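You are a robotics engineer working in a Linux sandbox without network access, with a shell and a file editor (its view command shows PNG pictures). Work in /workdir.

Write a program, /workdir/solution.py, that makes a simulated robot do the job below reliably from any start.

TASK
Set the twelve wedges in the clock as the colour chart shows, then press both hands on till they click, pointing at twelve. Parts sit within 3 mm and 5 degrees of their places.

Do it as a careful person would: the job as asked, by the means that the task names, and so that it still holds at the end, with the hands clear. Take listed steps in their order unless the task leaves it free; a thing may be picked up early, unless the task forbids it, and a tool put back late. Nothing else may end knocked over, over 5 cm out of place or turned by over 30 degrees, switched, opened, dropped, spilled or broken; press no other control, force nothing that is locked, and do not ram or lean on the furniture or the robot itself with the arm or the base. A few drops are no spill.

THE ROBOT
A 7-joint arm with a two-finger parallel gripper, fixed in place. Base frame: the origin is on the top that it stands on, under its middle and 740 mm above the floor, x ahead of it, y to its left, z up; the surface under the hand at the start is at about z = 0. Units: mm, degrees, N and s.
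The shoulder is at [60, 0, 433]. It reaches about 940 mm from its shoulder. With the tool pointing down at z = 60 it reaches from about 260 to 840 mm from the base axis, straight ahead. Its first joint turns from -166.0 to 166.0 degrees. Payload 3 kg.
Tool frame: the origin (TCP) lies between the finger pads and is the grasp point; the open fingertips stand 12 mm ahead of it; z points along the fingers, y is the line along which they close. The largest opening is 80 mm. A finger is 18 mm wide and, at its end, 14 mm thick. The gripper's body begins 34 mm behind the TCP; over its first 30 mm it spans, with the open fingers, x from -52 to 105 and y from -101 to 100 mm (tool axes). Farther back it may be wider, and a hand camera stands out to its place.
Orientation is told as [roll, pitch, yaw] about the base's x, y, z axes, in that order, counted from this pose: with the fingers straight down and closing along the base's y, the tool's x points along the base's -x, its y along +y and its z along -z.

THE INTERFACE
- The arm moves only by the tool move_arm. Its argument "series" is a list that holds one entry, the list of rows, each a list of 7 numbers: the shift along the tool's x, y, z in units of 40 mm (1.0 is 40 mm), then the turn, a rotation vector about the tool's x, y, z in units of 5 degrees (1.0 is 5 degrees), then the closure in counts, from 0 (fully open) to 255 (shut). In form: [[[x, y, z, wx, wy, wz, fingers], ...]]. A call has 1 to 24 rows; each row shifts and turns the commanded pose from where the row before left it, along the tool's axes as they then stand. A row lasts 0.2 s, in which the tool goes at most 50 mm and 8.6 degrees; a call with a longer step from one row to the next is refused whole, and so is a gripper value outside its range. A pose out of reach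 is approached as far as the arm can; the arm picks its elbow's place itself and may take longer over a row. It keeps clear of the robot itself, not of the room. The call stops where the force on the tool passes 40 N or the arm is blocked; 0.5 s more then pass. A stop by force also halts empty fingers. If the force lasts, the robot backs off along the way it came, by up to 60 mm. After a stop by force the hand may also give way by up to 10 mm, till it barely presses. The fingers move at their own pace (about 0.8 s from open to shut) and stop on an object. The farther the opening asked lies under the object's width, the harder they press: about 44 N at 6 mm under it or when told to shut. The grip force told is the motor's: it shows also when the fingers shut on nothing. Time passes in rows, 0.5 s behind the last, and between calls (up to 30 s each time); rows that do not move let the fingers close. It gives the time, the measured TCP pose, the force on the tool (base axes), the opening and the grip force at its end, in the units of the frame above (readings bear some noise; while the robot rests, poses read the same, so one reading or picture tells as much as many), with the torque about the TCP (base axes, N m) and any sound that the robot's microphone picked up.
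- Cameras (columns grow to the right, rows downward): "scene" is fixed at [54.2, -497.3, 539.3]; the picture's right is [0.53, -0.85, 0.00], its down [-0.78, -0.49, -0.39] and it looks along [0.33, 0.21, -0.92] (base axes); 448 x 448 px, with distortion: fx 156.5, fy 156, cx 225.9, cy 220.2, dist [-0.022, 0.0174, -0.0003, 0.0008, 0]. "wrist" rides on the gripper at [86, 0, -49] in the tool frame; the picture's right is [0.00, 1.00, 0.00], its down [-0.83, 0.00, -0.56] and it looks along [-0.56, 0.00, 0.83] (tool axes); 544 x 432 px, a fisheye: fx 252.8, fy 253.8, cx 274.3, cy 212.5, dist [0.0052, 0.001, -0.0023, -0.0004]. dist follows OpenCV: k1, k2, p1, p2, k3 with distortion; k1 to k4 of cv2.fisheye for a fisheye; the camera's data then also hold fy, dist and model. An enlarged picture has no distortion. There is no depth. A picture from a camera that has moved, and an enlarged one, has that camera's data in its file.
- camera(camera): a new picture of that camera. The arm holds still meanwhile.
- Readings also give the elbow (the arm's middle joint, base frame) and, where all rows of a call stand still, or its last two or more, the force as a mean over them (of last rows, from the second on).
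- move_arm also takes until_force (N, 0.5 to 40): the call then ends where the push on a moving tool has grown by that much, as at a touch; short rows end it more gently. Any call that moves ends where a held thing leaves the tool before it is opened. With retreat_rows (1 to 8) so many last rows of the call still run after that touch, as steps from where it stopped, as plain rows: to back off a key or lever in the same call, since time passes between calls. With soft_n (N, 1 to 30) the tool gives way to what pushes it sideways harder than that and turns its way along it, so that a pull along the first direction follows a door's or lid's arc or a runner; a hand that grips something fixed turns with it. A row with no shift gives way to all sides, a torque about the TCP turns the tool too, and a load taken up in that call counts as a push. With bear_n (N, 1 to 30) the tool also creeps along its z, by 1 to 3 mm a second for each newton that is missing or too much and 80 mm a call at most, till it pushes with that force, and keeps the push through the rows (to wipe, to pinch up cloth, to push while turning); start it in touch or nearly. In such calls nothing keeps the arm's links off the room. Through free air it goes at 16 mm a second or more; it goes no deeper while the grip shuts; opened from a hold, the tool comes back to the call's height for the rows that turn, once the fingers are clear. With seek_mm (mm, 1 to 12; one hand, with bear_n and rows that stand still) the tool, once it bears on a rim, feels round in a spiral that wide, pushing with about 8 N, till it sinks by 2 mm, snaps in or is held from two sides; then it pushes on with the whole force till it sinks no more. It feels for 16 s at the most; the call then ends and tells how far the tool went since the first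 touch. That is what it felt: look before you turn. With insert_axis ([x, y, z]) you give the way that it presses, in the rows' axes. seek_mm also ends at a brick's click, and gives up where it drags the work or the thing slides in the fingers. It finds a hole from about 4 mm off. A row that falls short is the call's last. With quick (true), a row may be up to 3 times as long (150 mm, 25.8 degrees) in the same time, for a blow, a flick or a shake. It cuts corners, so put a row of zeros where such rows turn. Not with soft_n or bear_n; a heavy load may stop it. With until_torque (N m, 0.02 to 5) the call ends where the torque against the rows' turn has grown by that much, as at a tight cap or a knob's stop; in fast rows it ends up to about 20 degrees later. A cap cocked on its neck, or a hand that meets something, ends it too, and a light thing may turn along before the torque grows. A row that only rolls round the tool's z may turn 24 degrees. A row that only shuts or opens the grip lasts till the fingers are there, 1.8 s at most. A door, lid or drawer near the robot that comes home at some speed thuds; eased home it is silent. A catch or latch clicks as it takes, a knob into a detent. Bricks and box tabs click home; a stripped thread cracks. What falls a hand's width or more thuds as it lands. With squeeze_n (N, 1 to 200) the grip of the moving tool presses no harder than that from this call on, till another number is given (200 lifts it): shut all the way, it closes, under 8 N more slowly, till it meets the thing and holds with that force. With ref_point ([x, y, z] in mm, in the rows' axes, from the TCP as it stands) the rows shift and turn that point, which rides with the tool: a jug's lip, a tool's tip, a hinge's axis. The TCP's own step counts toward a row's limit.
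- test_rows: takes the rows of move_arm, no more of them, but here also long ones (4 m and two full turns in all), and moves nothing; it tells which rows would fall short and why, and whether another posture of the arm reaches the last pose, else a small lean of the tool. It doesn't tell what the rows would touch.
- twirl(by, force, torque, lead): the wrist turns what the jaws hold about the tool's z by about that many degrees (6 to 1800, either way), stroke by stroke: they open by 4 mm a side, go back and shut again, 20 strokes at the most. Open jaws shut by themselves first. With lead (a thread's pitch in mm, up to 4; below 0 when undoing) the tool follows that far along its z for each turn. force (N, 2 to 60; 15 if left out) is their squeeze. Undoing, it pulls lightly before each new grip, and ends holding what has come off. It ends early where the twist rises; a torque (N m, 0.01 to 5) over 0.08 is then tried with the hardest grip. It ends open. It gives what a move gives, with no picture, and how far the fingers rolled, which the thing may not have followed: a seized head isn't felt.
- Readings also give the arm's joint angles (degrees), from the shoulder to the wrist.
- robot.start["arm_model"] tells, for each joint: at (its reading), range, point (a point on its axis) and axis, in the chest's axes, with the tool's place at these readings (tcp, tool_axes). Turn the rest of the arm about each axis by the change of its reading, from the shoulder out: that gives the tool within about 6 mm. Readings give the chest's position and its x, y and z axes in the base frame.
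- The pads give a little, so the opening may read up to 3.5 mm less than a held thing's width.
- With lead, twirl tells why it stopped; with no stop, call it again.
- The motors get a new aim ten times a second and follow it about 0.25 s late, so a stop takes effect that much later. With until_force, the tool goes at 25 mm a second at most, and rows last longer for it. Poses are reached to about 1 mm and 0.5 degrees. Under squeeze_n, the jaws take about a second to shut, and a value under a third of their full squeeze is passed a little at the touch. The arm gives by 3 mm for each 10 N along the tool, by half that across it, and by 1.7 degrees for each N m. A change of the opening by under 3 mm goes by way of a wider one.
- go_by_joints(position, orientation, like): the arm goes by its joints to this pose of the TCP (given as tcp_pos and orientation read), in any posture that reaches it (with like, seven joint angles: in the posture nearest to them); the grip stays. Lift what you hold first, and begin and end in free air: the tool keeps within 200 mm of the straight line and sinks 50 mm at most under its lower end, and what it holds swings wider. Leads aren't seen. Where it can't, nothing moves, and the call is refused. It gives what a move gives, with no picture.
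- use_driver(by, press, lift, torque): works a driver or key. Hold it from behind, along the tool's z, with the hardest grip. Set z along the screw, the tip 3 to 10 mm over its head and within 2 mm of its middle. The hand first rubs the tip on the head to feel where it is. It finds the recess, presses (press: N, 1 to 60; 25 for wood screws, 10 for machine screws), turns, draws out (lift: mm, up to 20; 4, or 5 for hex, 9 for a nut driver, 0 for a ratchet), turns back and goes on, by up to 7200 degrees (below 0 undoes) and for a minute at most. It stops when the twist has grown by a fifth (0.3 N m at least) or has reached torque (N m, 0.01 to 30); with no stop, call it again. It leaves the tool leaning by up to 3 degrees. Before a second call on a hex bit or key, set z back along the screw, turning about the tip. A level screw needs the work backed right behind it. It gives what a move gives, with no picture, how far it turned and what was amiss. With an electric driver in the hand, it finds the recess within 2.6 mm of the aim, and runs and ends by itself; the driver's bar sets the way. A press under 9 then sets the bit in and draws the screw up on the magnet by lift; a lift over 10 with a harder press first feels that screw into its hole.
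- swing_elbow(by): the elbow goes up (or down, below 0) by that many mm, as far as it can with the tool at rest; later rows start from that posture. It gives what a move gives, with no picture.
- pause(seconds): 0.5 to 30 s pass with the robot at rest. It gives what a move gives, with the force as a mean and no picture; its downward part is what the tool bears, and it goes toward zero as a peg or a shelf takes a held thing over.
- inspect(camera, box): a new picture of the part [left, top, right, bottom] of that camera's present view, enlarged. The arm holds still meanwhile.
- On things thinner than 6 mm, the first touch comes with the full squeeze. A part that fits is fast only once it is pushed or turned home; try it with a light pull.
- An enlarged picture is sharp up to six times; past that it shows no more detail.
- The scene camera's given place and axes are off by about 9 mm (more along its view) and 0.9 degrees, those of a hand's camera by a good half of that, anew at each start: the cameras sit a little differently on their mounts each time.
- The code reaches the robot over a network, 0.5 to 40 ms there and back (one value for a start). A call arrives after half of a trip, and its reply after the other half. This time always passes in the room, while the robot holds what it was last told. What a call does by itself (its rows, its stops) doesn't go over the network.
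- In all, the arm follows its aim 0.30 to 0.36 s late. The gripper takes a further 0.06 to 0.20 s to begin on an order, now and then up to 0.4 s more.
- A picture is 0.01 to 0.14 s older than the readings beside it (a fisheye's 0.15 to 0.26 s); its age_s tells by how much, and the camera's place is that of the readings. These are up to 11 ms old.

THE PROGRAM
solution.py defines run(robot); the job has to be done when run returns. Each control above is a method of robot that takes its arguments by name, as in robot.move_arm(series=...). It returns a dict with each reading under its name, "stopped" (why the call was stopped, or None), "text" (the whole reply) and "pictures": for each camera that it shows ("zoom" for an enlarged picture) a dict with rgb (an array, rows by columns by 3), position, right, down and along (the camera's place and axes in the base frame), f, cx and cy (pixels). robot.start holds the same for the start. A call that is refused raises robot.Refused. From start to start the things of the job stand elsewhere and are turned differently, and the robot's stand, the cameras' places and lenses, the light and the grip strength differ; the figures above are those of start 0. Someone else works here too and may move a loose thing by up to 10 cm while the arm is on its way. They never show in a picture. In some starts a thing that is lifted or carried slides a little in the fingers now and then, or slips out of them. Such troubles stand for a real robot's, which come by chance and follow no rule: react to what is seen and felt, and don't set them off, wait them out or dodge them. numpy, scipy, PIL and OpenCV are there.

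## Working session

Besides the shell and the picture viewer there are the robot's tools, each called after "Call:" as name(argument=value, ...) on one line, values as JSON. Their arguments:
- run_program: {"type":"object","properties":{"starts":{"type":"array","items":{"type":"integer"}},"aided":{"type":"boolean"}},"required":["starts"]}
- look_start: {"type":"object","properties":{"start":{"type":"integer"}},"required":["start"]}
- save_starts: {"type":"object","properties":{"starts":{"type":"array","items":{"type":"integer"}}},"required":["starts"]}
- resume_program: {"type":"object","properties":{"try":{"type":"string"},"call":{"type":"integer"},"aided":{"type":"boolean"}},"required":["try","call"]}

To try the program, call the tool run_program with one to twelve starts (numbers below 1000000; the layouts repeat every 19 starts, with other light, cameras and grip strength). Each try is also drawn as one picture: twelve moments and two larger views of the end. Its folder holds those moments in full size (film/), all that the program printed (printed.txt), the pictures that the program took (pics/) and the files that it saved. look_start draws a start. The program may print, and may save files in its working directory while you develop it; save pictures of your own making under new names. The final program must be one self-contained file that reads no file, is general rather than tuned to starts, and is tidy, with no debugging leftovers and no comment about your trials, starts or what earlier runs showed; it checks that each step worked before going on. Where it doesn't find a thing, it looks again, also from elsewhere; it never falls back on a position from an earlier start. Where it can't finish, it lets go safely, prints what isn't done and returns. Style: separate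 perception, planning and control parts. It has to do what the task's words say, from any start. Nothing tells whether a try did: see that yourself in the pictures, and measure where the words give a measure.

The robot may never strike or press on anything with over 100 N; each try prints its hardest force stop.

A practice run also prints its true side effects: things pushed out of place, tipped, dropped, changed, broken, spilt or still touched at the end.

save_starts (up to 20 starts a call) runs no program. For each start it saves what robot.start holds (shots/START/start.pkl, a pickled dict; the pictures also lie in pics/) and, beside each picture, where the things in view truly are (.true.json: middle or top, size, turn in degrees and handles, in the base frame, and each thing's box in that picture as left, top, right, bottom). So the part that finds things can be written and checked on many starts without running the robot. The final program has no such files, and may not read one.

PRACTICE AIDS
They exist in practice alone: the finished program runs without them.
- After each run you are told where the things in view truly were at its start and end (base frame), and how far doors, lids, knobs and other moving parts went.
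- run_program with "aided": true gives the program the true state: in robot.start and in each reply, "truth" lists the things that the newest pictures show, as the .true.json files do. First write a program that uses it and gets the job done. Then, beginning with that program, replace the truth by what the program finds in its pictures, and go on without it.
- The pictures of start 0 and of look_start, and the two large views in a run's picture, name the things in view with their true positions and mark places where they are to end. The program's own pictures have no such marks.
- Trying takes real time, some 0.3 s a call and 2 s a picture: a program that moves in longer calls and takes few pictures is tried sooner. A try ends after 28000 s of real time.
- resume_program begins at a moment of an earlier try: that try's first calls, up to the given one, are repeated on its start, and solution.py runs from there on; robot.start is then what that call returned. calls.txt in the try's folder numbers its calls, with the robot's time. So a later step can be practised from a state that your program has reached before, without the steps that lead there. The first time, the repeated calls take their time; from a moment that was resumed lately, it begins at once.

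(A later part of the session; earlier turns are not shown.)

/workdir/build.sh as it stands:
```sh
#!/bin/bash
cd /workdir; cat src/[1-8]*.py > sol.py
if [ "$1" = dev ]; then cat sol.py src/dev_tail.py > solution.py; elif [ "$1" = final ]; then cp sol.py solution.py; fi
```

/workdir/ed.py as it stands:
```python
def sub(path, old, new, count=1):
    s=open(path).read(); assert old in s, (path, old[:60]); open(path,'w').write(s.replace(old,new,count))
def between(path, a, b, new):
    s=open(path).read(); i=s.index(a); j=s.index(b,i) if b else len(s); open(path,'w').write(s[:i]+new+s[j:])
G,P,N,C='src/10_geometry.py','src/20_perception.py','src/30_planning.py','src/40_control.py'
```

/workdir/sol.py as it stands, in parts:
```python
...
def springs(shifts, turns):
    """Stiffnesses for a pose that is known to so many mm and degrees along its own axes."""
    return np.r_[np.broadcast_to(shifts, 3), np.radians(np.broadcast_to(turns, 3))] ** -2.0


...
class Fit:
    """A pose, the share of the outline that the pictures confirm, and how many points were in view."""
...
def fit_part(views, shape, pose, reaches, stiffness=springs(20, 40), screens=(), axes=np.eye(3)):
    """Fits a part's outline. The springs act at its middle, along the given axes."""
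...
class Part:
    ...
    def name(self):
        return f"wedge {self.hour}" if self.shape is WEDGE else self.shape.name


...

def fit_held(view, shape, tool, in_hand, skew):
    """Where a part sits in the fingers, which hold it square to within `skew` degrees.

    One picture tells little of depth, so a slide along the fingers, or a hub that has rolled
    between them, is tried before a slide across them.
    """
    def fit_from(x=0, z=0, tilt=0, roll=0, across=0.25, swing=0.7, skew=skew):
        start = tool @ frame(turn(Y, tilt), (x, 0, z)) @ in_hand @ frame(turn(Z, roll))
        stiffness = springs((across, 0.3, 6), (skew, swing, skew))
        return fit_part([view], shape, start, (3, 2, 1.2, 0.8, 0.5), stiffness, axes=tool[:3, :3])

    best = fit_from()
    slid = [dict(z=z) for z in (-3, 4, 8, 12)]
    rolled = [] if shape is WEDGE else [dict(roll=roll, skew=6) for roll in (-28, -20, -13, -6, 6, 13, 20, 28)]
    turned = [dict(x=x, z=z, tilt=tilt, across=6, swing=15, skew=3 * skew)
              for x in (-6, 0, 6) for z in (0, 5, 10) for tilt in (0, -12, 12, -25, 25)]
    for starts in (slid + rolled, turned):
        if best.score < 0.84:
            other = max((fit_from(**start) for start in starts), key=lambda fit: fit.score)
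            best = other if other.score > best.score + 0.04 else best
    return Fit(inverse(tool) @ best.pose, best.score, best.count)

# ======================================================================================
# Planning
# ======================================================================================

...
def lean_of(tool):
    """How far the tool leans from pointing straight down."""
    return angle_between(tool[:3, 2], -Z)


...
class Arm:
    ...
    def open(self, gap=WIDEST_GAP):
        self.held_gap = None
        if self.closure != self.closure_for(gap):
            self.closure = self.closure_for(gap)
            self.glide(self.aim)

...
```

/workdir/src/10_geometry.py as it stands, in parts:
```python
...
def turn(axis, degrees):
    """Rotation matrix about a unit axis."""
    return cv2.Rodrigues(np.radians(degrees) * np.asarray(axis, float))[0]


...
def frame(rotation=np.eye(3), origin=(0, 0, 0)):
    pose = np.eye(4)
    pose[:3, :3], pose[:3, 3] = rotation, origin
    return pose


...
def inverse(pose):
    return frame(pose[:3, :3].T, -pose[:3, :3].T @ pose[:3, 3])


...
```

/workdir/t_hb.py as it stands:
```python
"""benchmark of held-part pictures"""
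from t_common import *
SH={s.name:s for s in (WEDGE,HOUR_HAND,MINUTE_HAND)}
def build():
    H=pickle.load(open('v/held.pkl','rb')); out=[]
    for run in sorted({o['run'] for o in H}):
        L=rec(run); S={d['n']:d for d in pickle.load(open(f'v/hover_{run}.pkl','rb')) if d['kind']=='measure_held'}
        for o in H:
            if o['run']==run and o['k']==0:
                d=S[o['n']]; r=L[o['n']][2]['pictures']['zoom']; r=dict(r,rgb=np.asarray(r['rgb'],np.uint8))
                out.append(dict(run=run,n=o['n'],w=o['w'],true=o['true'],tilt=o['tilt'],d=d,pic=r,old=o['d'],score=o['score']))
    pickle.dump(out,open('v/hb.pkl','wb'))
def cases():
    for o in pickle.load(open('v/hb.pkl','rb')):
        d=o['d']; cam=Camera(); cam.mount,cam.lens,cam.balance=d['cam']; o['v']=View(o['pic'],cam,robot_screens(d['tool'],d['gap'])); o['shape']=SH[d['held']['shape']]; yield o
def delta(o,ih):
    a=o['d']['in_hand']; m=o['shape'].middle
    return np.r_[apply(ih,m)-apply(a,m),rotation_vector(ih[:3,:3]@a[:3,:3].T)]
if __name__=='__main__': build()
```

```bash
cd /workdir && cat > t_x.py <<'EOF'
from t_hb import *
import sys
C=list(cases()); out={}
for i,o in enumerate(C):
    d=o['d']; view,shape,tool,in_hand,skew=o['v'],o['shape'],d['tool'],d['in_hand'],d['skew']
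    def fit_from(x=0, z=0, tilt=0, across=0.25, swing=0.7, skew=skew):
        start = tool @ frame(turn(Y, tilt), (x, 0, z)) @ in_hand
        stiffness = springs((across, 0.3, 6), (skew, swing, skew))
        return fit_part([view], shape, start, (3, 2, 1.2, 0.8, 0.5), stiffness, axes=tool[:3, :3])
    b=fit_from()
    if b.score>=.84: continue
    S=lambda f:'%.2f/%.0f %s'%(f.score,f.count,str(delta(o,inverse(tool)@f.pose).round(1)).replace('  ',' '))
    key=lambda f:f.score*f.count
    A=max((fit_from(z=z) for z in (-3,4,8,12)),key=key)
    B=max((fit_from(z=z,tilt=t,swing=3,across=1,skew=2*skew) for z in (0,4,8) for t in (-5,0,5)),key=key)
    D=max((fit_from(x=x,z=z,tilt=t,across=6,swing=15,skew=3*skew) for x in (-6,0,6) for z in (0,5,10) for t in (0,-12,12,-25,25)),key=key)
    print(i,o['run'][9:],shape.name[:3],o['w'],'lean%.0f'%lean_of(tool),'true',o['true'].round(1),o['tilt'],'\n   0',S(b),' A',S(A),'\n   B',S(B),' D',S(D),flush=True)
EOF
time python t_x.py
```

```text
3 39 wed 44 lean38 true [ 0.2 -0.3  0.5] (0, 0) 
   0 0.75/28 [-0.  0.  1.2 0. -0. -0. ]  A 0.76/28 [-0.  0.  1.2 0. -0. -0. ] 
   B 0.90/31 [-1.2 0.  1.4 0. -5.6 -0. ]  D 0.81/38 [ 3.5 0. -0.3 0.  7.3 -0. ]
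7 39 wed 44 lean7 true [-0.9 -1.4  0. ] (0, 0) 
   0 0.83/36 [-0. -0. -0.1 0.  0.1 -0. ]  A 0.85/36 [-0. -0. -0.1 0.  0. -0. ] 
   B 0.88/37 [-1. -0.1 0.6 0. -1.8 -0. ]  D 0.90/36 [-0.6 -0.1 0.4 0. -0.7 -0. ]
12 39 wed 34 lean8 true [-0.2 -0.5  0.2] (0, 0) 
   0 0.76/48 [ 0.  0.1 -0.2 0.3 -0.1 0.3]  A 0.75/48 [ 0.  0.1 -0.2 0.3 -0.1 0.3] 
   B 0.90/48 [ 0.3 0.1 -0.2 0.9 -0.8 1.1]  D 0.93/48 [ 1.3 0.1 -0.8 0.8 -0.3 1.1]
15 40 wed 28 lean0 true [-0.3  0.4  0.3] (0, 0) 
   0 0.78/38 [ 0.  0. -0.8 -0.1 -0.  0.4]  A 0.80/38 [-0.  0. -0.9 -0.1 0.1 0.4] 
   B 0.79/38 [-1. -0.  0. -0.3 -1.7 0.3]  D 0.84/38 [-0.8 0. -0.7 -0.1 1.4 0.5]
16 40 wed 31 lean8 true [ 0.4  0.3 -0.1] (0, 0) 
   0 0.79/41 [ 0. -0. -0.3 -0.1 -0.1 -0.6]  A 0.79/41 [ 0. -0. -0.3 -0.1 -0. -0.6] 
   B 0.80/41 [ 0.1 0. -0.3 -0.2 -0.3 -0.7]  D 0.79/41 [ 0.6 0. -0.6 -0.2 -0.2 -0.7]
19 40 wed 44 lean0 true [-0.1  0.5 -0.3] (0, 0) 
   0 0.77/38 [-0. -0. -0.7 0. -0.1 -0. ]  A 0.77/38 [-0. -0. -0.7 0. -0. -0. ] 
   B 0.78/38 [-0.1 -0. -0.5 0. -0.6 -0. ]  D 0.79/38 [ 0.3 0. -1.2 0.  2.7 -0. ]
20 40 wed 44 lean8 true [-0.1 -1.2  0.2] (0, 1) 
   0 0.69/40 [-0. -0. -0.5 0. -0. -0. ]  A 0.70/40 [-0. -0. -0.5 0. -0. -0. ] 
   B 0.70/40 [-0. -0. -0.5 0. -0.3 -0. ]  D 0.70/43 [ 1.9 -0. -1.7 0.  0.9 -0. ]
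21 40 wed 44 lean7 true [-0.2 -0.9 -0.3] (0, 0) 
   0 0.82/37 [-0. -0.1 -1.4 0.  0.2 -0. ]  A 0.82/37 [-0. -0.1 -1.4 0.  0.2 -0. ] 
   B 0.82/37 [-1.5 -0. -0.3 0. -2.1 -0. ]  D 0.86/37 [-0.5 -0. -1.2 -0.  1.5 -0. ]
22 40 wed 44 lean0 true [-0.8  0.4 -0.3] (0, 0) 
   0 0.73/38 [-0.  0. -0.8 -0. -0.1 0. ]  A 0.73/38 [-0.  0. -0.8 -0. -0.1 0. ] 
   B 0.87/37 [-1.2 -0. -0.3 0. -1.8 -0. ]  D 0.93/36 [-1.7 -0.  0.2 -0. -1. -0. ]
23 40 wed 44 lean0 true [0.1 0.3 0. ] (0, 0) 
   0 0.73/38 [-0.  0.  0.8 0. -0.1 0. ]  A 0.74/38 [ 0.  0.  0.4 0. -0.  0. ] 
   B 0.80/38 [ 0.  0.  0.6 -0. -1.2 0. ]  D 0.78/42 [ 1.4 0. -0.5 -0. -1.5 0. ]
25 40 wed 44 lean0 true [-0.6 -0.7  0.3] (15, 1) 
   0 0.82/42 [ 0. -0.  0.7 -0. -0.1 0. ]  A 0.82/42 [ 0. -0.  0.7 -0. -0.1 0. ] 
   B 0.88/42 [ 1.2 0.1 -0.4 -0.  3.3 0. ]  D 0.92/42 [ 1.3 0.1 -0.2 -0.  0.1 0. ]
26 40 wed 33 lean0 true [-0.4  0.6  0.6] (0, 0) 
   0 0.73/48 [-0. -0.1 0.5 -0.4 -0. -0.9]  A 0.73/48 [-0. -0.1 0.5 -0.4 -0. -0.9] 
   B 0.76/48 [ 1.1 -0.1 -0.8 -0.7 3.1 -2.2]  D 0.82/49 [ 1.3 -0.1 -0.6 -0.9 1.3 -2.4]
27 40 wed 44 lean0 true [ 0.2 -1.   0.2] (0, 0) 
   0 0.73/38 [ 0.  0.  0.4 0. -0.1 -0. ]  A 0.73/38 [ 0.  0.  0.4 0. -0.1 -0. ] 
   B 0.80/39 [ 1.1 -0. -0.6 0.  3. -0. ]  D 0.76/42 [ 1.6 -0. -0.7 0. -0.1 -0. ]
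28 40 hou 18 lean7 true [-0.   0.7  0.1] (0, 0) 
   0 0.67/30 [-0. -0. -0.3 0. -0.  0.1]  A 0.67/30 [-0. -0. -0.3 0. -0.  0.1] 
   B 0.69/30 [-0.1 -0. -0.2 0. -0.4 0.5]  D 0.71/31 [-0.9 -0.  0.5 0.2 -1.1 0.5]
31 42 wed 36 lean45 true [ 0.2 -0.6 -0. ] (18, 2) 
   0 0.82/38 [ 0.  0.2 -0.7 0.8 -0.  0.8]  A 0.82/38 [ 0.  0.2 -0.7 0.8 -0.  0.8] 
   B 0.92/38 [ 0.1 0.1 -0.7 2.4 0.2 2.4]  D 0.92/38 [ 1.3 0.1 -1.2 2.8 4.8 2.9]
36 42 wed 44 lean0 true [ 0.  -1.2 -0.4] (0, 0) 
   0 0.81/38 [ 0.  0. -0.2 -0. -0.1 0. ]  A 0.81/38 [ 0.  0. -0.2 -0. -0.1 0. ] 
   B 0.93/41 [ 1.1 0.1 -1. -0.  1.9 0. ]  D 0.96/42 [ 1.1 0.1 -0.7 0. -0.8 0. ]
37 42 wed 44 lean0 true [ 0.   0.6 -0.2] (0, 0) 
   0 0.77/38 [-0. 0. -1. -0. 0. 0.]  A 0.79/38 [-0.  0. -1. -0.  0.1 0. ] 
   B 0.91/37 [-1.3 0. -0.1 -0. -2.2 0. ]  D 0.92/37 [-1.3 0.1 -0.1 -0. -1.5 0. ]
40 42 wed 44 lean0 true [-0.1  1.3  2.6] (0, 2) 
   0 0.57/39 [ 0.  0.  2.9 -0. -0.  0. ]  A 0.55/39 [ 0. 0. 3. -0. -0. 0.] 
   B 0.68/42 [ 0.3 0.  2.4 0. -0.9 0. ]  D 0.73/43 [ 1.6 0.  1.5 -0.1 -1.  0. ]
42 42 hou 18 lean23 true [ 0.6 -1.5 -0.5] (23, 4) 
   0 0.73/39 [ 0. -0. -1.  0. -0.1 -0. ]  A 0.73/39 [ 0. -0. -1.  0. -0.1 0. ] 
   B 0.86/43 [-0.9 -0.1 -0.8 0.3 -2.6 -1.6]  D 0.88/44 [-1.7 -0. -0.4 -0.4 -3.4 -2.4]
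43 42 min 18 lean0 true [-0.2 -0.6 -1.1] (0, 0) 
   0 0.79/59 [-0.  0.1 -0.9 -0.2 -0.1 0.3]  A 0.81/59 [-0.  0.1 -0.9 -0.2 -0.1 0.3] 
   B 0.81/59 [ 0.8 0.1 -1.6 -1.  3.2 1.8]  D 0.87/60 [-4.1 0.1 1.6 -0.3 -2.3 -0.6]
44 43 wed 31 lean7 true [-0.3  0.3  0.1] (0, 0) 
   0 0.82/40 [ 0.  0. -0.7 -0.  0.1 0.7]  A 0.82/40 [ 0.  0. -0.7 -0.  0.1 0.7] 
   B 0.83/41 [ 0.1 0. -0.4 0. -0.4 1.1]  D 0.85/41 [ 1.8 0. -3.8 -0.4 -4.4 0.5]
48 43 wed 44 lean0 true [-0.1 -0.2  0.2] (0, 0) 
   0 0.80/38 [ 0. -0.  0.1 -0.  0. -0. ]  A 0.81/38 [ 0. -0.  0.1 -0.  0. -0. ] 
   B 0.89/42 [ 1.2 -0. -0.9 -0.  2.7 -0. ]  D 0.90/42 [ 1.1 -0. -0.9 -0.  2. -0. ]
54 43 wed 44 lean23 true [ 1.  -0.3  0.1] (0, 0) 
   0 0.75/42 [ 0.  0. -0.5 -0.  0.  0. ]  A 0.75/42 [ 0.  0. -0.4 -0.  0.  0. ] 
   B 0.74/44 [ 1.1 -0. -1.4 0.  3.6 -0. ]  D 0.77/43 [ 1.6 0. -1.6 0. -0.6 -0. ]
57 45 wed 44 lean15 true [-0.6 -0.5  3.1] (0, 3) 
   0 0.82/41 [-0.  0.  1.6 -0. -0.  0. ]  A 0.83/41 [-0.  0.  1.6 -0. -0.  0. ] 
   B 0.94/41 [-1.1 -0.1 2.7 0. -4.1 -0. ]  D 0.93/42 [-0.5 -0.1 2.3 0.1 -3.9 -0.1]
58 45 wed 44 lean23 true [-1.2  1.   0.5] (0, 2) 
   0 0.73/42 [-0.  0.1 -0.1 -0. -0.  0. ]  A 0.73/42 [-0.  0.1 -0.2 -0.  0.  0. ] 
   B 0.78/42 [-0.5 0.  0.3 0.  0.9 -0. ]  D 0.84/41 [-2.2 0.  1.7 -0.  0.8 0. ]
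59 45 wed 44 lean7 true [0.9 1.6 3.1] (0, 3) 
   0 0.75/39 [ 0. -0.1 3.2 0.  0.1 -0. ]  A 0.76/39 [-0. -0.  3.4 -0.  0.1 -0. ] 
   B 0.93/38 [ 0.3 -0.  3. -0.  3.  0. ]  D 0.92/39 [-0.1 -0.1 3.3 -0.  2.2 -0. ]
61 45 wed 44 lean0 true [-0.  -0.6  4.1] (0, 0) 
   0 0.80/39 [-0.  0.  3.5 -0.  0.1 0. ]  A 0.80/39 [-0.  0.  3.6 -0.  0.1 0. ] 
   B 0.92/39 [-1.2 0.1 4.4 -0. -2.  0. ]  D 0.96/39 [-1.2 0.1 4.5 -0. -1.  0. ]
65 45 wed 44 lean0 true [0.4 1.3 0. ] (0, 0) 
   0 0.73/38 [ 0. -0.  0.3 0. -0.2 -0. ]  A 0.74/38 [ 0. -0.  0.3 -0. -0.2 -0. ] 
   B 0.85/41 [ 1.2 -0. -0.8 -0.  2.1 0. ]  D 0.89/42 [ 1.3 -0.1 -0.7 -0. -0.7 -0. ]
69 46 wed 30 lean23 true [0.1 0.  0.1] (15, 0) 
   0 0.77/42 [-0.  0.1 -0.5 0.3 0.  1. ]  A 0.78/43 [ 0.  0.1 -0.5 0.3 0.  1. ] 
   B 0.86/43 [-0.1 0.1 -0.6 2.3 0.6 1.4]  D 0.87/47 [ 0.2 0.1 -0.9 3.9 1.6 1.9]
74 46 wed 44 lean0 true [ 0.8  0.3 -0.3] (0, 0) 
   0 0.74/38 [ 0.  0. -0.1 0. -0. -0. ]  A 0.75/38 [ 0.  0. -0.1 0. -0. -0. ] 
   B 0.76/38 [ 1.  0. -0.9 0.  2.4 -0. ]  D 0.78/42 [ 1.7 0. -1.4 0.  2.3 0. ]
77 46 wed 44 lean0 true [ 0.3  0.1 -0.3] (0, 0) 
   0 0.78/38 [ 0. -0.  0.1 -0. -0.1 0. ]  A 0.78/38 [ 0. -0.  0.1 -0. -0.1 0. ] 
   B 0.78/42 [ 1.1 -0. -1. -0.  3.4 0. ]  D 0.84/42 [ 1.2 0. -0.8 -0. -0.6 0. ]
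79 46 wed 44 lean38 true [-0.9 -0.   0.4] (0, 2) 
   0 0.83/30 [ 0. 0. 0. 0. -0. 0.]  A 0.67/30 [-0.  0. -0.9 -0.  0.  0. ] 
   B 0.85/30 [-1.3 0.  0.3 0. -5.3 -0. ]  D 0.72/39 [ 8.5 0. -5.7 0. -5.9 -0. ]
80 46 wed 44 lean0 true [-1.1  1.1 -0.1] (0, 0) 
   0 0.84/42 [-0.  0.1 -0.6 -0.  0.  0. ]  A 0.83/42 [ 0.  0.1 -0.6 -0.  0.  0. ] 
   B 0.85/42 [ 0.1 0.1 -0.9 -0.  1.8 0. ]  D 0.86/42 [-0.2 0.1 -0.4 -0. -1.1 0. ]
82 46 hou 18 lean8 true [ 0.3  0.5 -2.1] (30, 30) 
   0 0.55/42 [-0.  0. -0.6 -2. -0.  1.1]  A 0.51/41 [ 0.  0. -1.7 1. -0. -1.2] 
   B 0.76/38 [ 1.2 -0. -2. -4.  4.3 -3.6]  D 0.66/48 [ 4.7 -0.  2.1 -2.8 17.2 18.4]
85 47 wed 31 lean0 true [ 0.2 -0.1 -0.2] (0, 0) 
   0 0.81/42 [ 0. -0. -0.8 -0.2 -0.1 -0.4]  A 0.81/42 [ 0. -0. -0.7 -0.2 -0.1 -0.4] 
   B 0.81/42 [-0. -0. -0.7 -0.3 -0.4 -0.5]  D 0.85/42 [ 1.2 -0. -2.2 -1.1 2.5 -0.2]
86 47 wed 31 lean0 true [0.  1.1 0.1] (0, 0) 
   0 0.78/42 [-0. -0. -0.5 -0.1 0. -0.4]  A 0.79/42 [ 0. -0. -0.5 -0.  0. -0.3] 
   B 0.83/42 [ 1.2 -0. -1.7 -0.4 2.6 -0.6]  D 0.85/42 [ 1.5 -0. -1.9 -0.4 2.4 -0.6]
90 47 wed 44 lean8 true [0.9 0.7 0.1] (0, 0) 
   0 0.82/39 [ 0.  0.  0.2 -0. -0.1 0. ]  A 0.82/39 [-0.  0.  0.3 -0. -0.1 0. ] 
   B 0.81/41 [ 1.5 0. -1.1 0.  2.6 -0. ]  D 0.80/42 [ 1.9 0. -1.5 0.  2.3 -0. ]
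95 47 wed 44 lean0 true [ 0.8  0.5 -0. ] (0, 0) 
   0 0.75/37 [-0.  0.  0.4 -0. -0.  0. ]  A 0.75/37 [ 0.  0.  0.4 -0. -0.  0. ] 
   B 0.86/38 [ 0.9 -0. -0.5 -0.  2.9 0. ]  D 0.80/42 [ 2.2 0. -1.4 -0.  3.  0. ]
98 47 wed 44 lean0 true [ 0.2  0.7 -0.3] (0, 0) 
   0 0.76/37 [-0.  0. -0.6 -0. -0.  0. ]  A 0.76/37 [-0.  0. -0.6 -0. -0.  0. ] 
   B 0.83/37 [-0.9 0.  0.1 -0. -2.2 0. ]  D 0.89/36 [-1.3 0.  0.4 -0. -1.4 0. ]
99 47 hou 18 lean0 true [ 0.2  1.2 -0.2] (0, 0) 
   0 0.82/32 [ 0.  0.1 0.2 -0.1 0. -0.2]  A 0.82/32 [ 0.  0.1 0.2 -0.1 0. -0.3] 
   B 0.83/33 [-0.1 0.1 0.3 -0.2 -0.5 -0.8]  D 0.86/32 [ 1.4 0. -0.9 -0.2 -0.2 -0.9]
106 48 wed 30 lean15 true [ 0.6  0.2 -0.4] (0, 0) 
   0 0.78/34 [-0.  0.1 -0.4 0.5 0.1 1. ]  A 0.78/34 [ 0.  0.1 -0.4 0.5 0.1 1. ] 
   B 0.85/33 [ 0.1 0. -0.4 0.7 0.4 1.7]  D 0.73/40 [ 2.1 -0.  2.4 -1.1 -12.1  2.1]
109 48 wed 31 lean8 true [-0.  -0.6  0. ] (0, 0) 
   0 0.68/40 [ 0.  0.1 0.2 0.5 -0.1 1. ]  A 0.70/40 [ 0.  0.1 0.3 0.5 -0.1 1.1] 
   B 0.87/41 [ 0.2 0.1 0.4 2.1 -0.8 3.7]  D 0.87/42 [ 0.6 0.  0.1 2.3 -0.7 3.8]
116 48 wed 44 lean22 true [ 0.3 -0.9 -0.1] (0, 0) 
   0 0.78/42 [ 0.  0. -0.2 -0. -0.  0. ]  A 0.78/42 [-0.  0. -0.2 -0. -0.  0. ] 
   B 0.78/42 [ 0.  0. -0.2 -0. -0.2 0. ]  D 0.80/41 [-0.5 0.1 -0.1 0.  4.6 0. ]
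117 48 wed 44 lean0 true [-0.4  0.2 -0.1] (0, 0) 
   0 0.83/37 [-0. -0.1 -0.3 -0. -0. -0. ]  A 0.84/37 [-0. -0.1 -0.2 -0. -0. -0. ] 
   B 0.84/37 [-0.1 -0.1 -0.2 -0. -0.4 -0. ]  D 0.84/37 [-0.1 -0.1 -0.1 -0. -0.4 -0. ]
118 48 wed 44 lean0 true [-0.2  1.4  0.1] (0, 0) 
   0 0.73/37 [ 0.  0.  0.3 -0. -0.1 0. ]  A 0.73/37 [ 0.  0.  0.3 -0. -0.1 -0. ] 
   B 0.75/37 [-0.1 0.  0.3 0. -0.7 -0. ]  D 0.77/38 [-1.  0.  0.8 0. -1.1 0. ]
120 48 wed 44 lean7 true [0.4 0.1 0.3] (0, 0) 
   0 0.79/38 [ 0. -0.  0.7 -0. -0.1 0. ]  A 0.79/38 [ 0. -0.  0.7 -0. -0.1 0. ] 
   B 0.89/40 [ 1.4 0. -0.5 -0.  1.8 0. ]  D 0.93/41 [ 1.5 0.1 -0.3 0. -0.7 0. ]
124 49 wed 36 lean41 true [ 0.3 -1.1  0.5] (13, 12) 
   0 0.78/38 [-0. -0.1 0.3 -0.4 0. -0.5]  A 0.78/38 [-0. -0.1 0.3 -0.4 0. -0.5] 
   B 0.96/38 [ 0.1 -0.2 0.2 -2.7 0.1 -2.8]  D 0.97/38 [ 0.4 -0.1 -0.1 -3.5 -1.3 -3.7]
127 49 wed 44 lean0 true [-0.7  1.  -0.5] (0, 0) 
   0 0.79/38 [-0. -0. -0.6 -0. -0.1 0. ]  A 0.79/38 [-0. -0. -0.7 -0. -0.  0. ] 
   B 0.81/42 [ 0.8 -0. -1.4 0.  2.8 -0. ]  D 0.82/42 [ 0.6 -0.1 -0.9 0. -0.2 -0. ]
128 49 wed 44 lean0 true [-0.1 -1.6 -0.3] (18, 0) 
   0 0.81/37 [-0.  0. -0.8 -0. -0.  0. ]  A 0.81/37 [-0.  0. -0.8 -0. -0.  0. ] 
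   B 0.84/37 [ 1.  0. -1.5 -0.  3.  0. ]  D 0.87/37 [ 0.8 0. -1.5 -0.  2.6 0. ]
129 49 wed 44 lean0 true [ 0.8 -0.7  0.2] (0, 0) 
   0 0.77/38 [-0. -0.  0.1 0.  0.1 -0. ]  A 0.79/38 [-0. -0.  0.1 0.  0.1 -0. ] 
   B 0.78/42 [ 1. -0. -0.7 0.  3.4 -0. ]  D 0.85/42 [ 0.9 -0.1 -0.5 0.  1. -0. ]
130 49 wed 44 lean0 true [ 1.2 -0.3 -0.1] (0, 0) 
   0 0.80/37 [ 0.  0. -0.2 0. -0.1 -0. ]  A 0.80/37 [ 0.  0. -0.2 0. -0.1 -0. ] 
   B 0.87/38 [ 1.2 -0. -1.2 0.  3.3 -0. ]  D 0.88/42 [ 1.5 -0.1 -1.1 0. -0.6 -0. ]
132 49 wed 44 lean0 true [-0.4 -0.3  0.5] (0, 0) 
   0 0.76/38 [-0. -0. -0.5 -0. -0.1 -0. ]  A 0.76/38 [ 0. -0. -0.5 -0. -0.1 -0. ] 
   B 0.80/37 [-1.2 -0.  0.1 -0. -2. -0. ]  D 0.82/38 [-0.6 -0. -0.1 -0. -1. -0. ]
134 49 wed 44 lean0 true [-0.7 -1.2 -0.2] (0, 0) 
   0 0.82/38 [ 0. -0. -0.4 0.  0.1 -0. ]  A 0.82/38 [ 0. -0. -0.4 0.  0.1 -0. ] 
   B 0.83/38 [ 0. -0. -0.4 0.  0.2 -0. ]  D 0.87/37 [-0.7 -0. -0.  0. -0. -0. ]
137 49 hou 18 lean0 true [ 0.  -0.8 -0.6] (14, 2) 
   0 0.69/26 [-0. -0. -0.7 0.  0. -0. ]  A 0.70/26 [-0. -0. -0.7 0.  0. -0. ] 
   B 0.79/26 [-0.1 -0. -0.6 -0.1 1.2 0.3]  D 0.78/26 [-0.2 -0. -0.6 -0.1 1.7 0.1]
140 50 wed 30 lean22 true [ 0.1 -0.6  0. ] (0, 0) 
   0 0.79/43 [0. 0.1 0.6 0.1 0. 0.6]  A 0.79/43 [0. 0.1 0.5 0.2 0. 0.5] 
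   B 0.88/45 [-0.2 0.  0.8 -0.1 1.6 0.7]  D 0.89/46 [-0.2 0.  0.8 -0.2 2.4 0.7]
142 50 wed 44 lean15 true [-1.4 -0.8  3. ] (17, 5) 
   0 0.68/42 [-0. -0. 2. 0. -0. -0.]  A 0.68/42 [-0. -0.  2.1 0. -0. -0. ] 
   B 0.88/41 [-1.3 0.1 3.3 0. -5.8 -0. ]  D 0.85/42 [-1.5 0.1 3.4 0. -3.1 -0. ]
145 50 wed 44 lean0 true [ 0.5  0.6 -0. ] (0, 1) 
   0 0.83/37 [-0. -0. -0.1 0. -0. -0. ]  A 0.83/37 [-0. -0. -0. 0. -0. -0.] 
   B 0.90/37 [-0. -0. -0.2 0.  1.3 -0. ]  D 0.90/38 [ 0.4 -0. -0.5 0.1 1.9 -0. ]
152 50 wed 44 lean22 true [0.6 0.7 0.2] (0, 0) 
   0 0.84/42 [-0.  0.1 0.2 -0. -0.  0. ]  A 0.84/42 [-0.  0.1 0.2 -0. -0.  0. ] 
   B 0.89/42 [-0.3 0.1 0.4 -0.  0.7 0. ]  D 0.91/42 [-0.8 0.1 0.7 -0.  2.  0. ]
153 50 wed 44 lean8 true [-0.1  0.3 -0.7] (0, 1) 
   0 0.76/38 [-0.  0. -0.1 -0. -0.  0. ]  A 0.77/38 [ 0.  0. -0.2 0. -0.  0. ] 
   B 0.77/38 [-0.2 0.  0.2 -0.  0.7 0. ]  D 0.84/38 [-0.9 0.1 0.6 -0.  2.  0. ]
154 50 wed 44 lean7 true [ 0.  -0.7  0.1] (0, 0) 
   0 0.79/40 [-0.  0. -0.7 0. -0. -0. ]  A 0.79/40 [-0.  0. -0.7 0. -0. -0. ] 
   B 0.81/39 [-0.3 0. -0.6 0.  0.3 -0. ]  D 0.82/39 [-0.8 0. -0.2 0.  2.4 -0. ]
158 50 wed 44 lean15 true [0.3 0.4 0.2] (0, 0) 
   0 0.84/43 [ 0.  0.1 1.1 -0. -0.1 0. ]  A 0.85/43 [ 0.  0.1 1.  0. -0.1 0. ] 
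   B 0.87/43 [ 0.1 0.1 0.7 0. -1.1 0. ]  D 0.88/43 [ 0.4 0.1 0.5 0. -1.2 0. ]
159 50 wed 44 lean7 true [ 0.2 -0.2  0.4] (0, 0) 
   0 0.84/39 [-0.  0.1 0.1 0. -0.1 -0. ]  A 0.84/39 [-0.  0.1 0.1 0. -0.1 -0. ] 
   B 0.85/39 [-0.2 0.1 0.1 0.  1. -0. ]  D 0.86/39 [-0.4 0.1 0.3 0.  2.2 -0. ]
161 50 wed 44 lean8 true [-0.6 -0.3  1.4] (0, 0) 
   0 0.73/39 [-0.  0.  0.6 0. -0.  0. ]  A 0.74/39 [-0.  0.  0.6 0. -0.  0. ] 
   B 0.76/39 [-0.9 0.  1.4 -0. -4.1 0. ]  D 0.84/38 [-1.2 0.1 1.6 -0.  2.3 0. ]
162 50 wed 44 lean8 true [ 0.6  0.9 -0.3] (0, 0) 
   0 0.83/39 [-0.  0.1 -0.2 0. -0.1 0. ]  A 0.83/39 [-0.  0.1 -0.2 0. -0.1 0. ] 
   B 0.84/39 [-0.3 0.1 -0.  0. -0.4 -0. ]  D 0.84/39 [-0.4 0.1 0.1 0. -0.7 -0. ]
164 50 wed 44 lean7 true [-0.5 -0.9  0.2] (0, 0) 
   0 0.83/39 [-0.  0.1 0.3 -0. -0.1 0. ]  A 0.83/39 [-0.  0.1 0.4 -0. -0.1 0. ] 
   B 0.84/39 [-0.2 0.1 0.4 -0. -0.7 0. ]  D 0.83/39 [ 0.  0.1 0.2 -0. -0.9 0. ]
167 52 wed 31 lean0 true [-4.  -1.4  0.1] (0, 2) 
   0 0.71/40 [ 0. -0.1 -1.1 0. -0. -0.6]  A 0.74/40 [ 0. -0.1 -3.  0.3 0. -0.8] 
   B 0.79/40 [-0.2 -0. -2.4 -0.1 4.2 -0.8]  D 0.85/40 [-1.9 -0. -1.6 -0.2 4.7 -1.7]
168 52 wed 31 lean8 true [ 0.4  0.2 -0.2] (0, 0) 
   0 0.72/40 [0. 0. 0.2 0.2 0. 0.1]  A 0.76/41 [ 0. -0.  0.3 -0.1 -0. -0.2] 
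   B 0.78/41 [ 0.1 -0.  0.4 -0.2 -0.6 -1. ]  D 0.83/40 [ 3.7 -0. -1.8 0.4 0.3 0.3]
173 52 wed 44 lean7 true [-0.2  0.7 -0.3] (0, 0) 
   0 0.80/39 [-0.  0.1 0.3 0. -0.1 0. ]  A 0.82/39 [ 0.  0.1 0.1 0. -0.1 0. ] 
   B 0.84/40 [ 0.1 0.1 0. -0. -0.9 0. ]  D 0.85/41 [ 0.7 0.1 -0.4 -0. -0.9 0. ]
175 52 wed 44 lean0 true [-0.2 -0.5 -0. ] (0, 0) 
   0 0.78/38 [ 0. -0.  0.5 -0. -0.1 -0. ]  A 0.78/38 [ 0. -0.  0.5 -0. -0.1 -0. ] 
   B 0.89/39 [ 1.1 -0.1 -0.5 -0.  3.3 -0. ]  D 0.89/42 [ 1.5 -0.1 -0.8 -0.  3.1 -0. ]
177 52 wed 44 lean0 true [-0.3  0.  -0.2] (0, 0) 
   0 0.82/38 [ 0.  0.  0.  0. -0.1 -0. ]  A 0.82/38 [ 0.  0. -0.  0. -0.1 -0. ] 
   B 0.78/40 [ 1. -0. -1. -0.  3.4 0. ]  D 0.79/42 [ 1.2 0. -1.2 -0.  3.2 -0. ]
184 55 wed 44 lean0 true [0.6 0.5 0.6] (0, 0) 
   0 0.84/38 [ 0. -0.  0.2 -0. -0. -0. ]  A 0.84/38 [ 0. -0.  0.2 -0. -0.1 -0. ] 
   B 0.90/38 [ 0.1 -0.1 0.2 -0. -0.8 -0. ]  D 0.91/42 [ 1.4 -0. -0.6 0. -0.7 -0. ]
186 55 wed 44 lean8 true [ 0.8 -0.2  4. ] (0, 4) 
   0 0.58/38 [ 0. -0.  3.7 -0.  0. -0. ]  A 0.64/39 [-0.  0.  4.4 -0.  0.1 0. ] 
   B 0.89/36 [ 1.3 -0.1 3.1 -0.  5. -0. ]  D 0.88/37 [ 1.9 -0.  2.5 -0.  5.4 -0. ]
189 55 wed 44 lean8 true [-0.5 -1.   0.1] (14, 3) 
   0 0.65/38 [ 0. -0. -0.6 0. -0. -0. ]  A 0.65/38 [-0. -0. -0.5 -0. -0.1 -0. ] 
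   B 0.81/38 [-1.1 -0.  0.6 0. -4.6 -0. ]  D 0.81/38 [-0.7 -0.  0.4 0. -4. -0. ]
191 55 wed 44 lean0 true [-0.   0.5  3.9] (0, 1) 
   0 0.81/39 [-0. -0.  3.2 0. -0. -0. ]  A 0.82/39 [-0. -0.  3.3 0. -0. -0. ] 
   B 0.83/39 [ 0. -0.  3.1 0.  1.3 -0. ]  D 0.89/38 [-0.6 -0.1 3.5 -0.  1.4 -0. ]
192 55 wed 44 lean30 true [ 0.2 -0.5 -0.8] (0, 0) 
   0 0.81/32 [ 0.  0.  0.8 -0.  0.  0. ]  A 0.82/32 [ 0.  0.  0.7 -0.  0.  0. ] 
   B 0.87/37 [ 1.3 -0. -0.3 -0.  2.7 -0. ]  D 0.89/36 [ 0.8 0.  0.1 -0.  1.8 0. ]
194 55 wed 35 lean23 true [0.  0.5 0.2] (0, 1) 
   0 0.81/41 [ 0. -0.2 -0.2 -0.3 -0. -1.6]  A 0.81/41 [ 0. -0.2 -0.1 -0.2 -0. -1.7] 
   B 0.80/46 [ 1.5 -0.1 -1.4 -0.1 3.7 -2.5]  D 0.81/51 [ 3.2 -0.1 -5. -0.6 17.2 -2.2]
195 55 hou 18 lean7 true [ 0.  -0.2 -0.4] (0, 0) 
   0 0.66/29 [-0. -0. 0. 0. -0. -0.]  A 0.66/29 [ 0. -0. -0. 0. -0. 0.] 
   B 0.66/29 [-0. -0.  0.1 0. -0.2 -0. ]  D 0.69/29 [-7.7 -0.  7.4 -0.2 11.2 0.2]
real	0m44.402s
user	0m43.597s
sys	0m0.647s
```

```bash
cd /workdir && cat > e10.py <<'EOF'
from ed import *
s=open(P).read(); i=s.index('def fit_held(')
open(P,'w').write(s[:i]+'''def fit_held(view, shape, tool, in_hand, skew):
    """Where a part sits in the fingers, which hold it square to within `skew` degrees.

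    One picture tells little of depth, so the part is taken to have moved no more than the picture demands:
    hardly at all, else by sliding along the fingers, and only then in any way that the pads allow.
    """
    def fit_from(x=0, z=0, tilt=0, across=0.25, swing=0.7, looseness=1):
        start = tool @ frame(turn(Y, tilt), (x, 0, z)) @ in_hand
        stiffness = springs((across, 0.3, 6), (looseness * skew, swing, looseness * skew))
        return fit_part([view], shape, start, (3, 2, 1.2, 0.8, 0.5), stiffness, axes=tool[:3, :3])

    def merit(fit):
        """A pose that hides edges from the camera gains nothing by that."""
        return fit.score * min(fit.count / max(0.92 * unmoved.count, 1), 1)

    best = unmoved = fit_from()
    slid = [dict(z=z, tilt=tilt, swing=3, looseness=2) for z in (-3, 0, 4, 8, 12) for tilt in (0, -5, 5)]
    turned = [dict(x=x, z=z, tilt=tilt, across=4, swing=12, looseness=4)
              for x in (-6, 0, 6) for z in (0, 5, 10) for tilt in (0, -12, 12, -25, 25)]
    for starts, good_enough, gain in ((slid, 0.84, 0.07), (turned, 0.62, 0.15)):
        if best.score < good_enough:
            other = max((fit_from(**start) for start in starts), key=merit)
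            best = other if merit(other) > merit(best) + gain else best
    return Fit(inverse(tool) @ best.pose, best.score, best.count)
''')
EOF
python e10.py && ./build.sh && cat > t_x.py <<'EOF'
from t_hb import *
C=list(cases()); E=[]
for i,o in enumerate(C):
    d=o['d']; f=fit_held(o['v'],o['shape'],d['tool'],d['in_hand'],d['skew']); dl=delta(o,f.pose); E.append((dl[:3]-o['true'])[[0,2]])
    if f.score<.72 or np.abs(dl).max()>1.8 or np.abs(o['true'][[0,2]]).max()>1.8:
        print(i,o['run'][9:],o['shape'].name[:3],o['w'],'true',o['true'].round(1),o['tilt'],'%.2f'%f.score,str(dl.round(1)).replace('  ',' '))
print(np.std(E,axis=0),np.abs(E).max(axis=0))
EOF
python t_x.py
```

```text
3 39 wed 44 true [ 0.2 -0.3  0.5] (0, 0) 0.88 [-1.4 0.  1.6 -0. -5.7 0. ]
20 40 wed 44 true [-0.1 -1.2  0.2] (0, 1) 0.69 [-0. -0. -0.5 0. -0. -0. ]
22 40 wed 44 true [-0.8  0.4 -0.3] (0, 0) 0.83 [-0.9 -0. -0.6 0. -1.8 -0. ]
27 40 wed 44 true [ 0.2 -1.   0.2] (0, 0) 0.81 [ 1. -0. -0.6 0.  3. -0. ]
28 40 hou 18 true [-0.   0.7  0.1] (0, 0) 0.67 [-0. -0. -0.3 0. -0.  0.1]
31 42 wed 36 true [ 0.2 -0.6 -0. ] (18, 2) 0.92 [ 0.  0.1 -0.6 2.3 0.2 2.3]
36 42 wed 44 true [ 0.  -1.2 -0.4] (0, 0) 0.92 [ 1.  0.1 -0.9 -0.  1.8 0. ]
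37 42 wed 44 true [ 0.   0.6 -0.2] (0, 0) 0.91 [-1.  0. -0.3 -0. -2.1 0. ]
40 42 wed 44 true [-0.1  1.3  2.6] (0, 2) 0.71 [ 0.  0.  2.5 0. -1.1 0. ]
42 42 hou 18 true [ 0.6 -1.5 -0.5] (23, 4) 0.85 [-1. -0.1 -0.8 0.3 -2.7 -1.5]
48 43 wed 44 true [-0.1 -0.2  0.2] (0, 0) 0.89 [ 1. -0. -0.8 0.  2.7 -0. ]
57 45 wed 44 true [-0.6 -0.5  3.1] (0, 3) 0.93 [-1.1 -0.1 2.8 0. -4.1 -0. ]
58 45 wed 44 true [-1.2  1.   0.5] (0, 2) 0.83 [-1.3 0.  1.2 0. -2.6 0. ]
59 45 wed 44 true [0.9 1.6 3.1] (0, 3) 0.94 [ 1.2 0.  2.3 -0.  3.9 0. ]
61 45 wed 44 true [-0.  -0.6  4.1] (0, 0) 0.92 [-1.  0.1 4.3 -0. -2.  0. ]
64 45 wed 44 true [-0.1 -0.2  3.7] (0, 1) 0.92 [-0. 0. 4. 0. -0. -0.]
65 45 wed 44 true [0.4 1.3 0. ] (0, 0) 0.83 [ 1. -0. -0.6 -0.  2.  0. ]
66 45 wed 44 true [ 0.5 -1.1  0.9] (0, 0) 0.91 [ 0. -0.  1.9 -0. -0.1 0. ]
69 46 wed 30 true [0.1 0.  0.1] (15, 0) 0.86 [-0.  0.1 -0.7 2.4 0.6 1.4]
75 46 wed 44 true [0.  0.1 3.5] (0, 2) 0.91 [ 0.  0.  2.8 -0.  0.  0. ]
82 46 hou 18 true [ 0.3  0.5 -2.1] (30, 30) 0.84 [-0. -0. -1.1 -7.5 2.1 -9.6]
95 47 wed 44 true [ 0.8  0.5 -0. ] (0, 0) 0.86 [ 0.9 -0. -0.5 -0.  2.9 0. ]
109 48 wed 31 true [-0.  -0.6  0. ] (0, 0) 0.86 [ 0.  0.1 0.5 2.1 -0.8 3.7]
124 49 wed 36 true [ 0.3 -1.1  0.5] (13, 12) 0.94 [ 0. -0.2 0.3 -2.5 0.2 -2.7]
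142 50 wed 44 true [-1.4 -0.8  3. ] (17, 5) 0.88 [-1.3 0.1 3.3 0. -5.9 -0. ]
167 52 wed 31 true [-4.  -1.4  0.1] (0, 2) 0.86 [ 1. -0. -4.5 1.  3.6 -0.6]
169 52 wed 44 true [-0.5  0.1  0.9] (90, 90) 0.89 [-0.  0.1 0.5 4.3 0.1 0.4]
175 52 wed 44 true [-0.2 -0.5 -0. ] (0, 0) 0.89 [ 0.9 -0. -0.3 0.  2.9 -0. ]
179 52 wed 44 true [0.4 0.3 4.2] (0, 1) 0.91 [ 0. -0. 3. -0. 0. 0.]
186 55 wed 44 true [ 0.8 -0.2  4. ] (0, 4) 0.89 [ 1.1 -0.1 3.2 0.  5. -0. ]
189 55 wed 44 true [-0.5 -1.   0.1] (14, 3) 0.82 [-1. -0.  0.6 0. -4.6 -0. ]
191 55 wed 44 true [-0.   0.5  3.9] (0, 1) 0.81 [-0. -0.  3.2 0. -0. -0. ]
195 55 hou 18 true [ 0.  -0.2 -0.4] (0, 0) 0.66 [-0. -0. 0. 0. -0. -0.]
[0.61 0.65] [5.02 4.61]
```

```bash
cd /workdir && cat > e11.py <<'EOF'
from ed import *
sub(P,'''    slid = [dict(z=z, tilt=tilt, swing=3, looseness=2) for z in (-3, 0, 4, 8, 12) for tilt in (0, -5, 5)]
''','''    slid = [dict(z=z, looseness=2) for z in (0, 4, 8, 12)]
    tilted = [dict(z=z, tilt=tilt, swing=3, looseness=2) for z in (0, 4, 8) for tilt in (-5, 5)]
''')
sub(P,'((slid, 0.84, 0.07), (turned, 0.62, 0.15))','((slid, 0.84, 0.05), (tilted, 0.8, 0.15), (turned, 0.62, 0.15))')
sub(P,'hardly at all, else by sliding along the fingers, and only then in any way that the pads allow.','hardly at all, else by sliding or tilting in the fingers, and only then in any way that the pads allow.')
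EOF
python e11.py && ./build.sh && python t_x.py; cat v/sim_part.log | cut -c1-200
```

```text
20 40 wed 44 true [-0.1 -1.2  0.2] (0, 1) 0.69 [-0. -0. -0.5 0. -0. -0. ]
28 40 hou 18 true [-0.   0.7  0.1] (0, 0) 0.67 [-0. -0. -0.3 0. -0.  0.1]
31 42 wed 36 true [ 0.2 -0.6 -0. ] (18, 2) 0.92 [ 0.  0.1 -0.6 2.4 0.  2.3]
40 42 wed 44 true [-0.1  1.3  2.6] (0, 2) 0.73 [ 1.7 0.  1.4 -0.1 -0.9 0.1]
57 45 wed 44 true [-0.6 -0.5  3.1] (0, 3) 0.82 [-0.  0.  1.6 -0. -0.  0. ]
59 45 wed 44 true [0.9 1.6 3.1] (0, 3) 0.94 [ 1.2 0.  2.3 -0.  3.9 0. ]
61 45 wed 44 true [-0.  -0.6  4.1] (0, 0) 0.80 [-0.  0.  3.5 -0.  0.1 0. ]
64 45 wed 44 true [-0.1 -0.2  3.7] (0, 1) 0.92 [-0. 0. 4. 0. -0. -0.]
66 45 wed 44 true [ 0.5 -1.1  0.9] (0, 0) 0.91 [ 0. -0.  1.9 -0. -0.1 0. ]
69 46 wed 30 true [0.1 0.  0.1] (15, 0) 0.84 [-0.  0.1 -0.6 2.5 -0.  1.4]
75 46 wed 44 true [0.  0.1 3.5] (0, 2) 0.91 [ 0.  0.  2.8 -0.  0.  0. ]
82 46 hou 18 true [ 0.3  0.5 -2.1] (30, 30) 0.76 [ 1.1 -0. -2. -4.  4.3 -3.6]
109 48 wed 31 true [-0.  -0.6  0. ] (0, 0) 0.82 [ 0.  0.1 0.3 1.9 -0.1 3.7]
124 49 wed 36 true [ 0.3 -1.1  0.5] (13, 12) 0.95 [ 0. -0.2 0.3 -2.6 0. -2.7]
137 49 hou 18 true [ 0.  -0.8 -0.6] (14, 2) 0.69 [-0. -0. -0.7 0.  0. -0. ]
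142 50 wed 44 true [-1.4 -0.8  3. ] (17, 5) 0.88 [-1.3 0.1 3.3 0. -5.9 -0. ]
167 52 wed 31 true [-4.  -1.4  0.1] (0, 2) 0.71 [ 0. -0.1 -1.1 0. -0. -0.6]
169 52 wed 44 true [-0.5  0.1  0.9] (90, 90) 0.89 [-0.  0.1 0.5 4.3 0.1 0.4]
179 52 wed 44 true [0.4 0.3 4.2] (0, 1) 0.91 [ 0. -0. 3. -0. 0. 0.]
186 55 wed 44 true [ 0.8 -0.2  4. ] (0, 4) 0.89 [ 1.1 -0.1 3.2 0.  5. -0. ]
189 55 wed 44 true [-0.5 -1.   0.1] (14, 3) 0.81 [-1. -0.  0.6 0. -4.6 -0. ]
191 55 wed 44 true [-0.   0.5  3.9] (0, 1) 0.81 [-0. -0.  3.2 0. -0. -0. ]
195 55 hou 18 true [ 0.  -0.2 -0.4] (0, 0) 0.66 [-0. -0. 0. 0. -0. -0.]
[0.55 0.58] [4.03 1.78]
12 True 50s shift12[30 w44 l33 t8 up1.0] 12s[60 23>22] 11s[77 30>30] shift7[76 w36 l46 t8 up1.0] 1 3 4 5 6 7 8 9 10 2s[66 0>0] h m
   12 0 4 wedge 12 at [ 103. -122.   11.] True 49s drag12[l62 [ -0. -65.]] shift12[18 w44 l30 t0 up1.0] 12s[58 23>22] 11s[77 30>30] shift7[76 w36 l46 t8 up1.0] 1 3 4 5 6 7 8 9 10 2s[66 0>0] h m
   12 3 3 wedge 7 at [154.  57.  11.] False 95s drag7[l54 [49. -9.]] 1 3 4 5 6 8 9 10 2s[66 0>0] STUCK wedge 7
== layout 12 bad 1 of 80
5 True 19s 6s[48 8>8] 5[45 30>30] shift7[45 w44 l45 t1 up1.0] 1 2 3 4 7 8 9 10 11 12 h m
```

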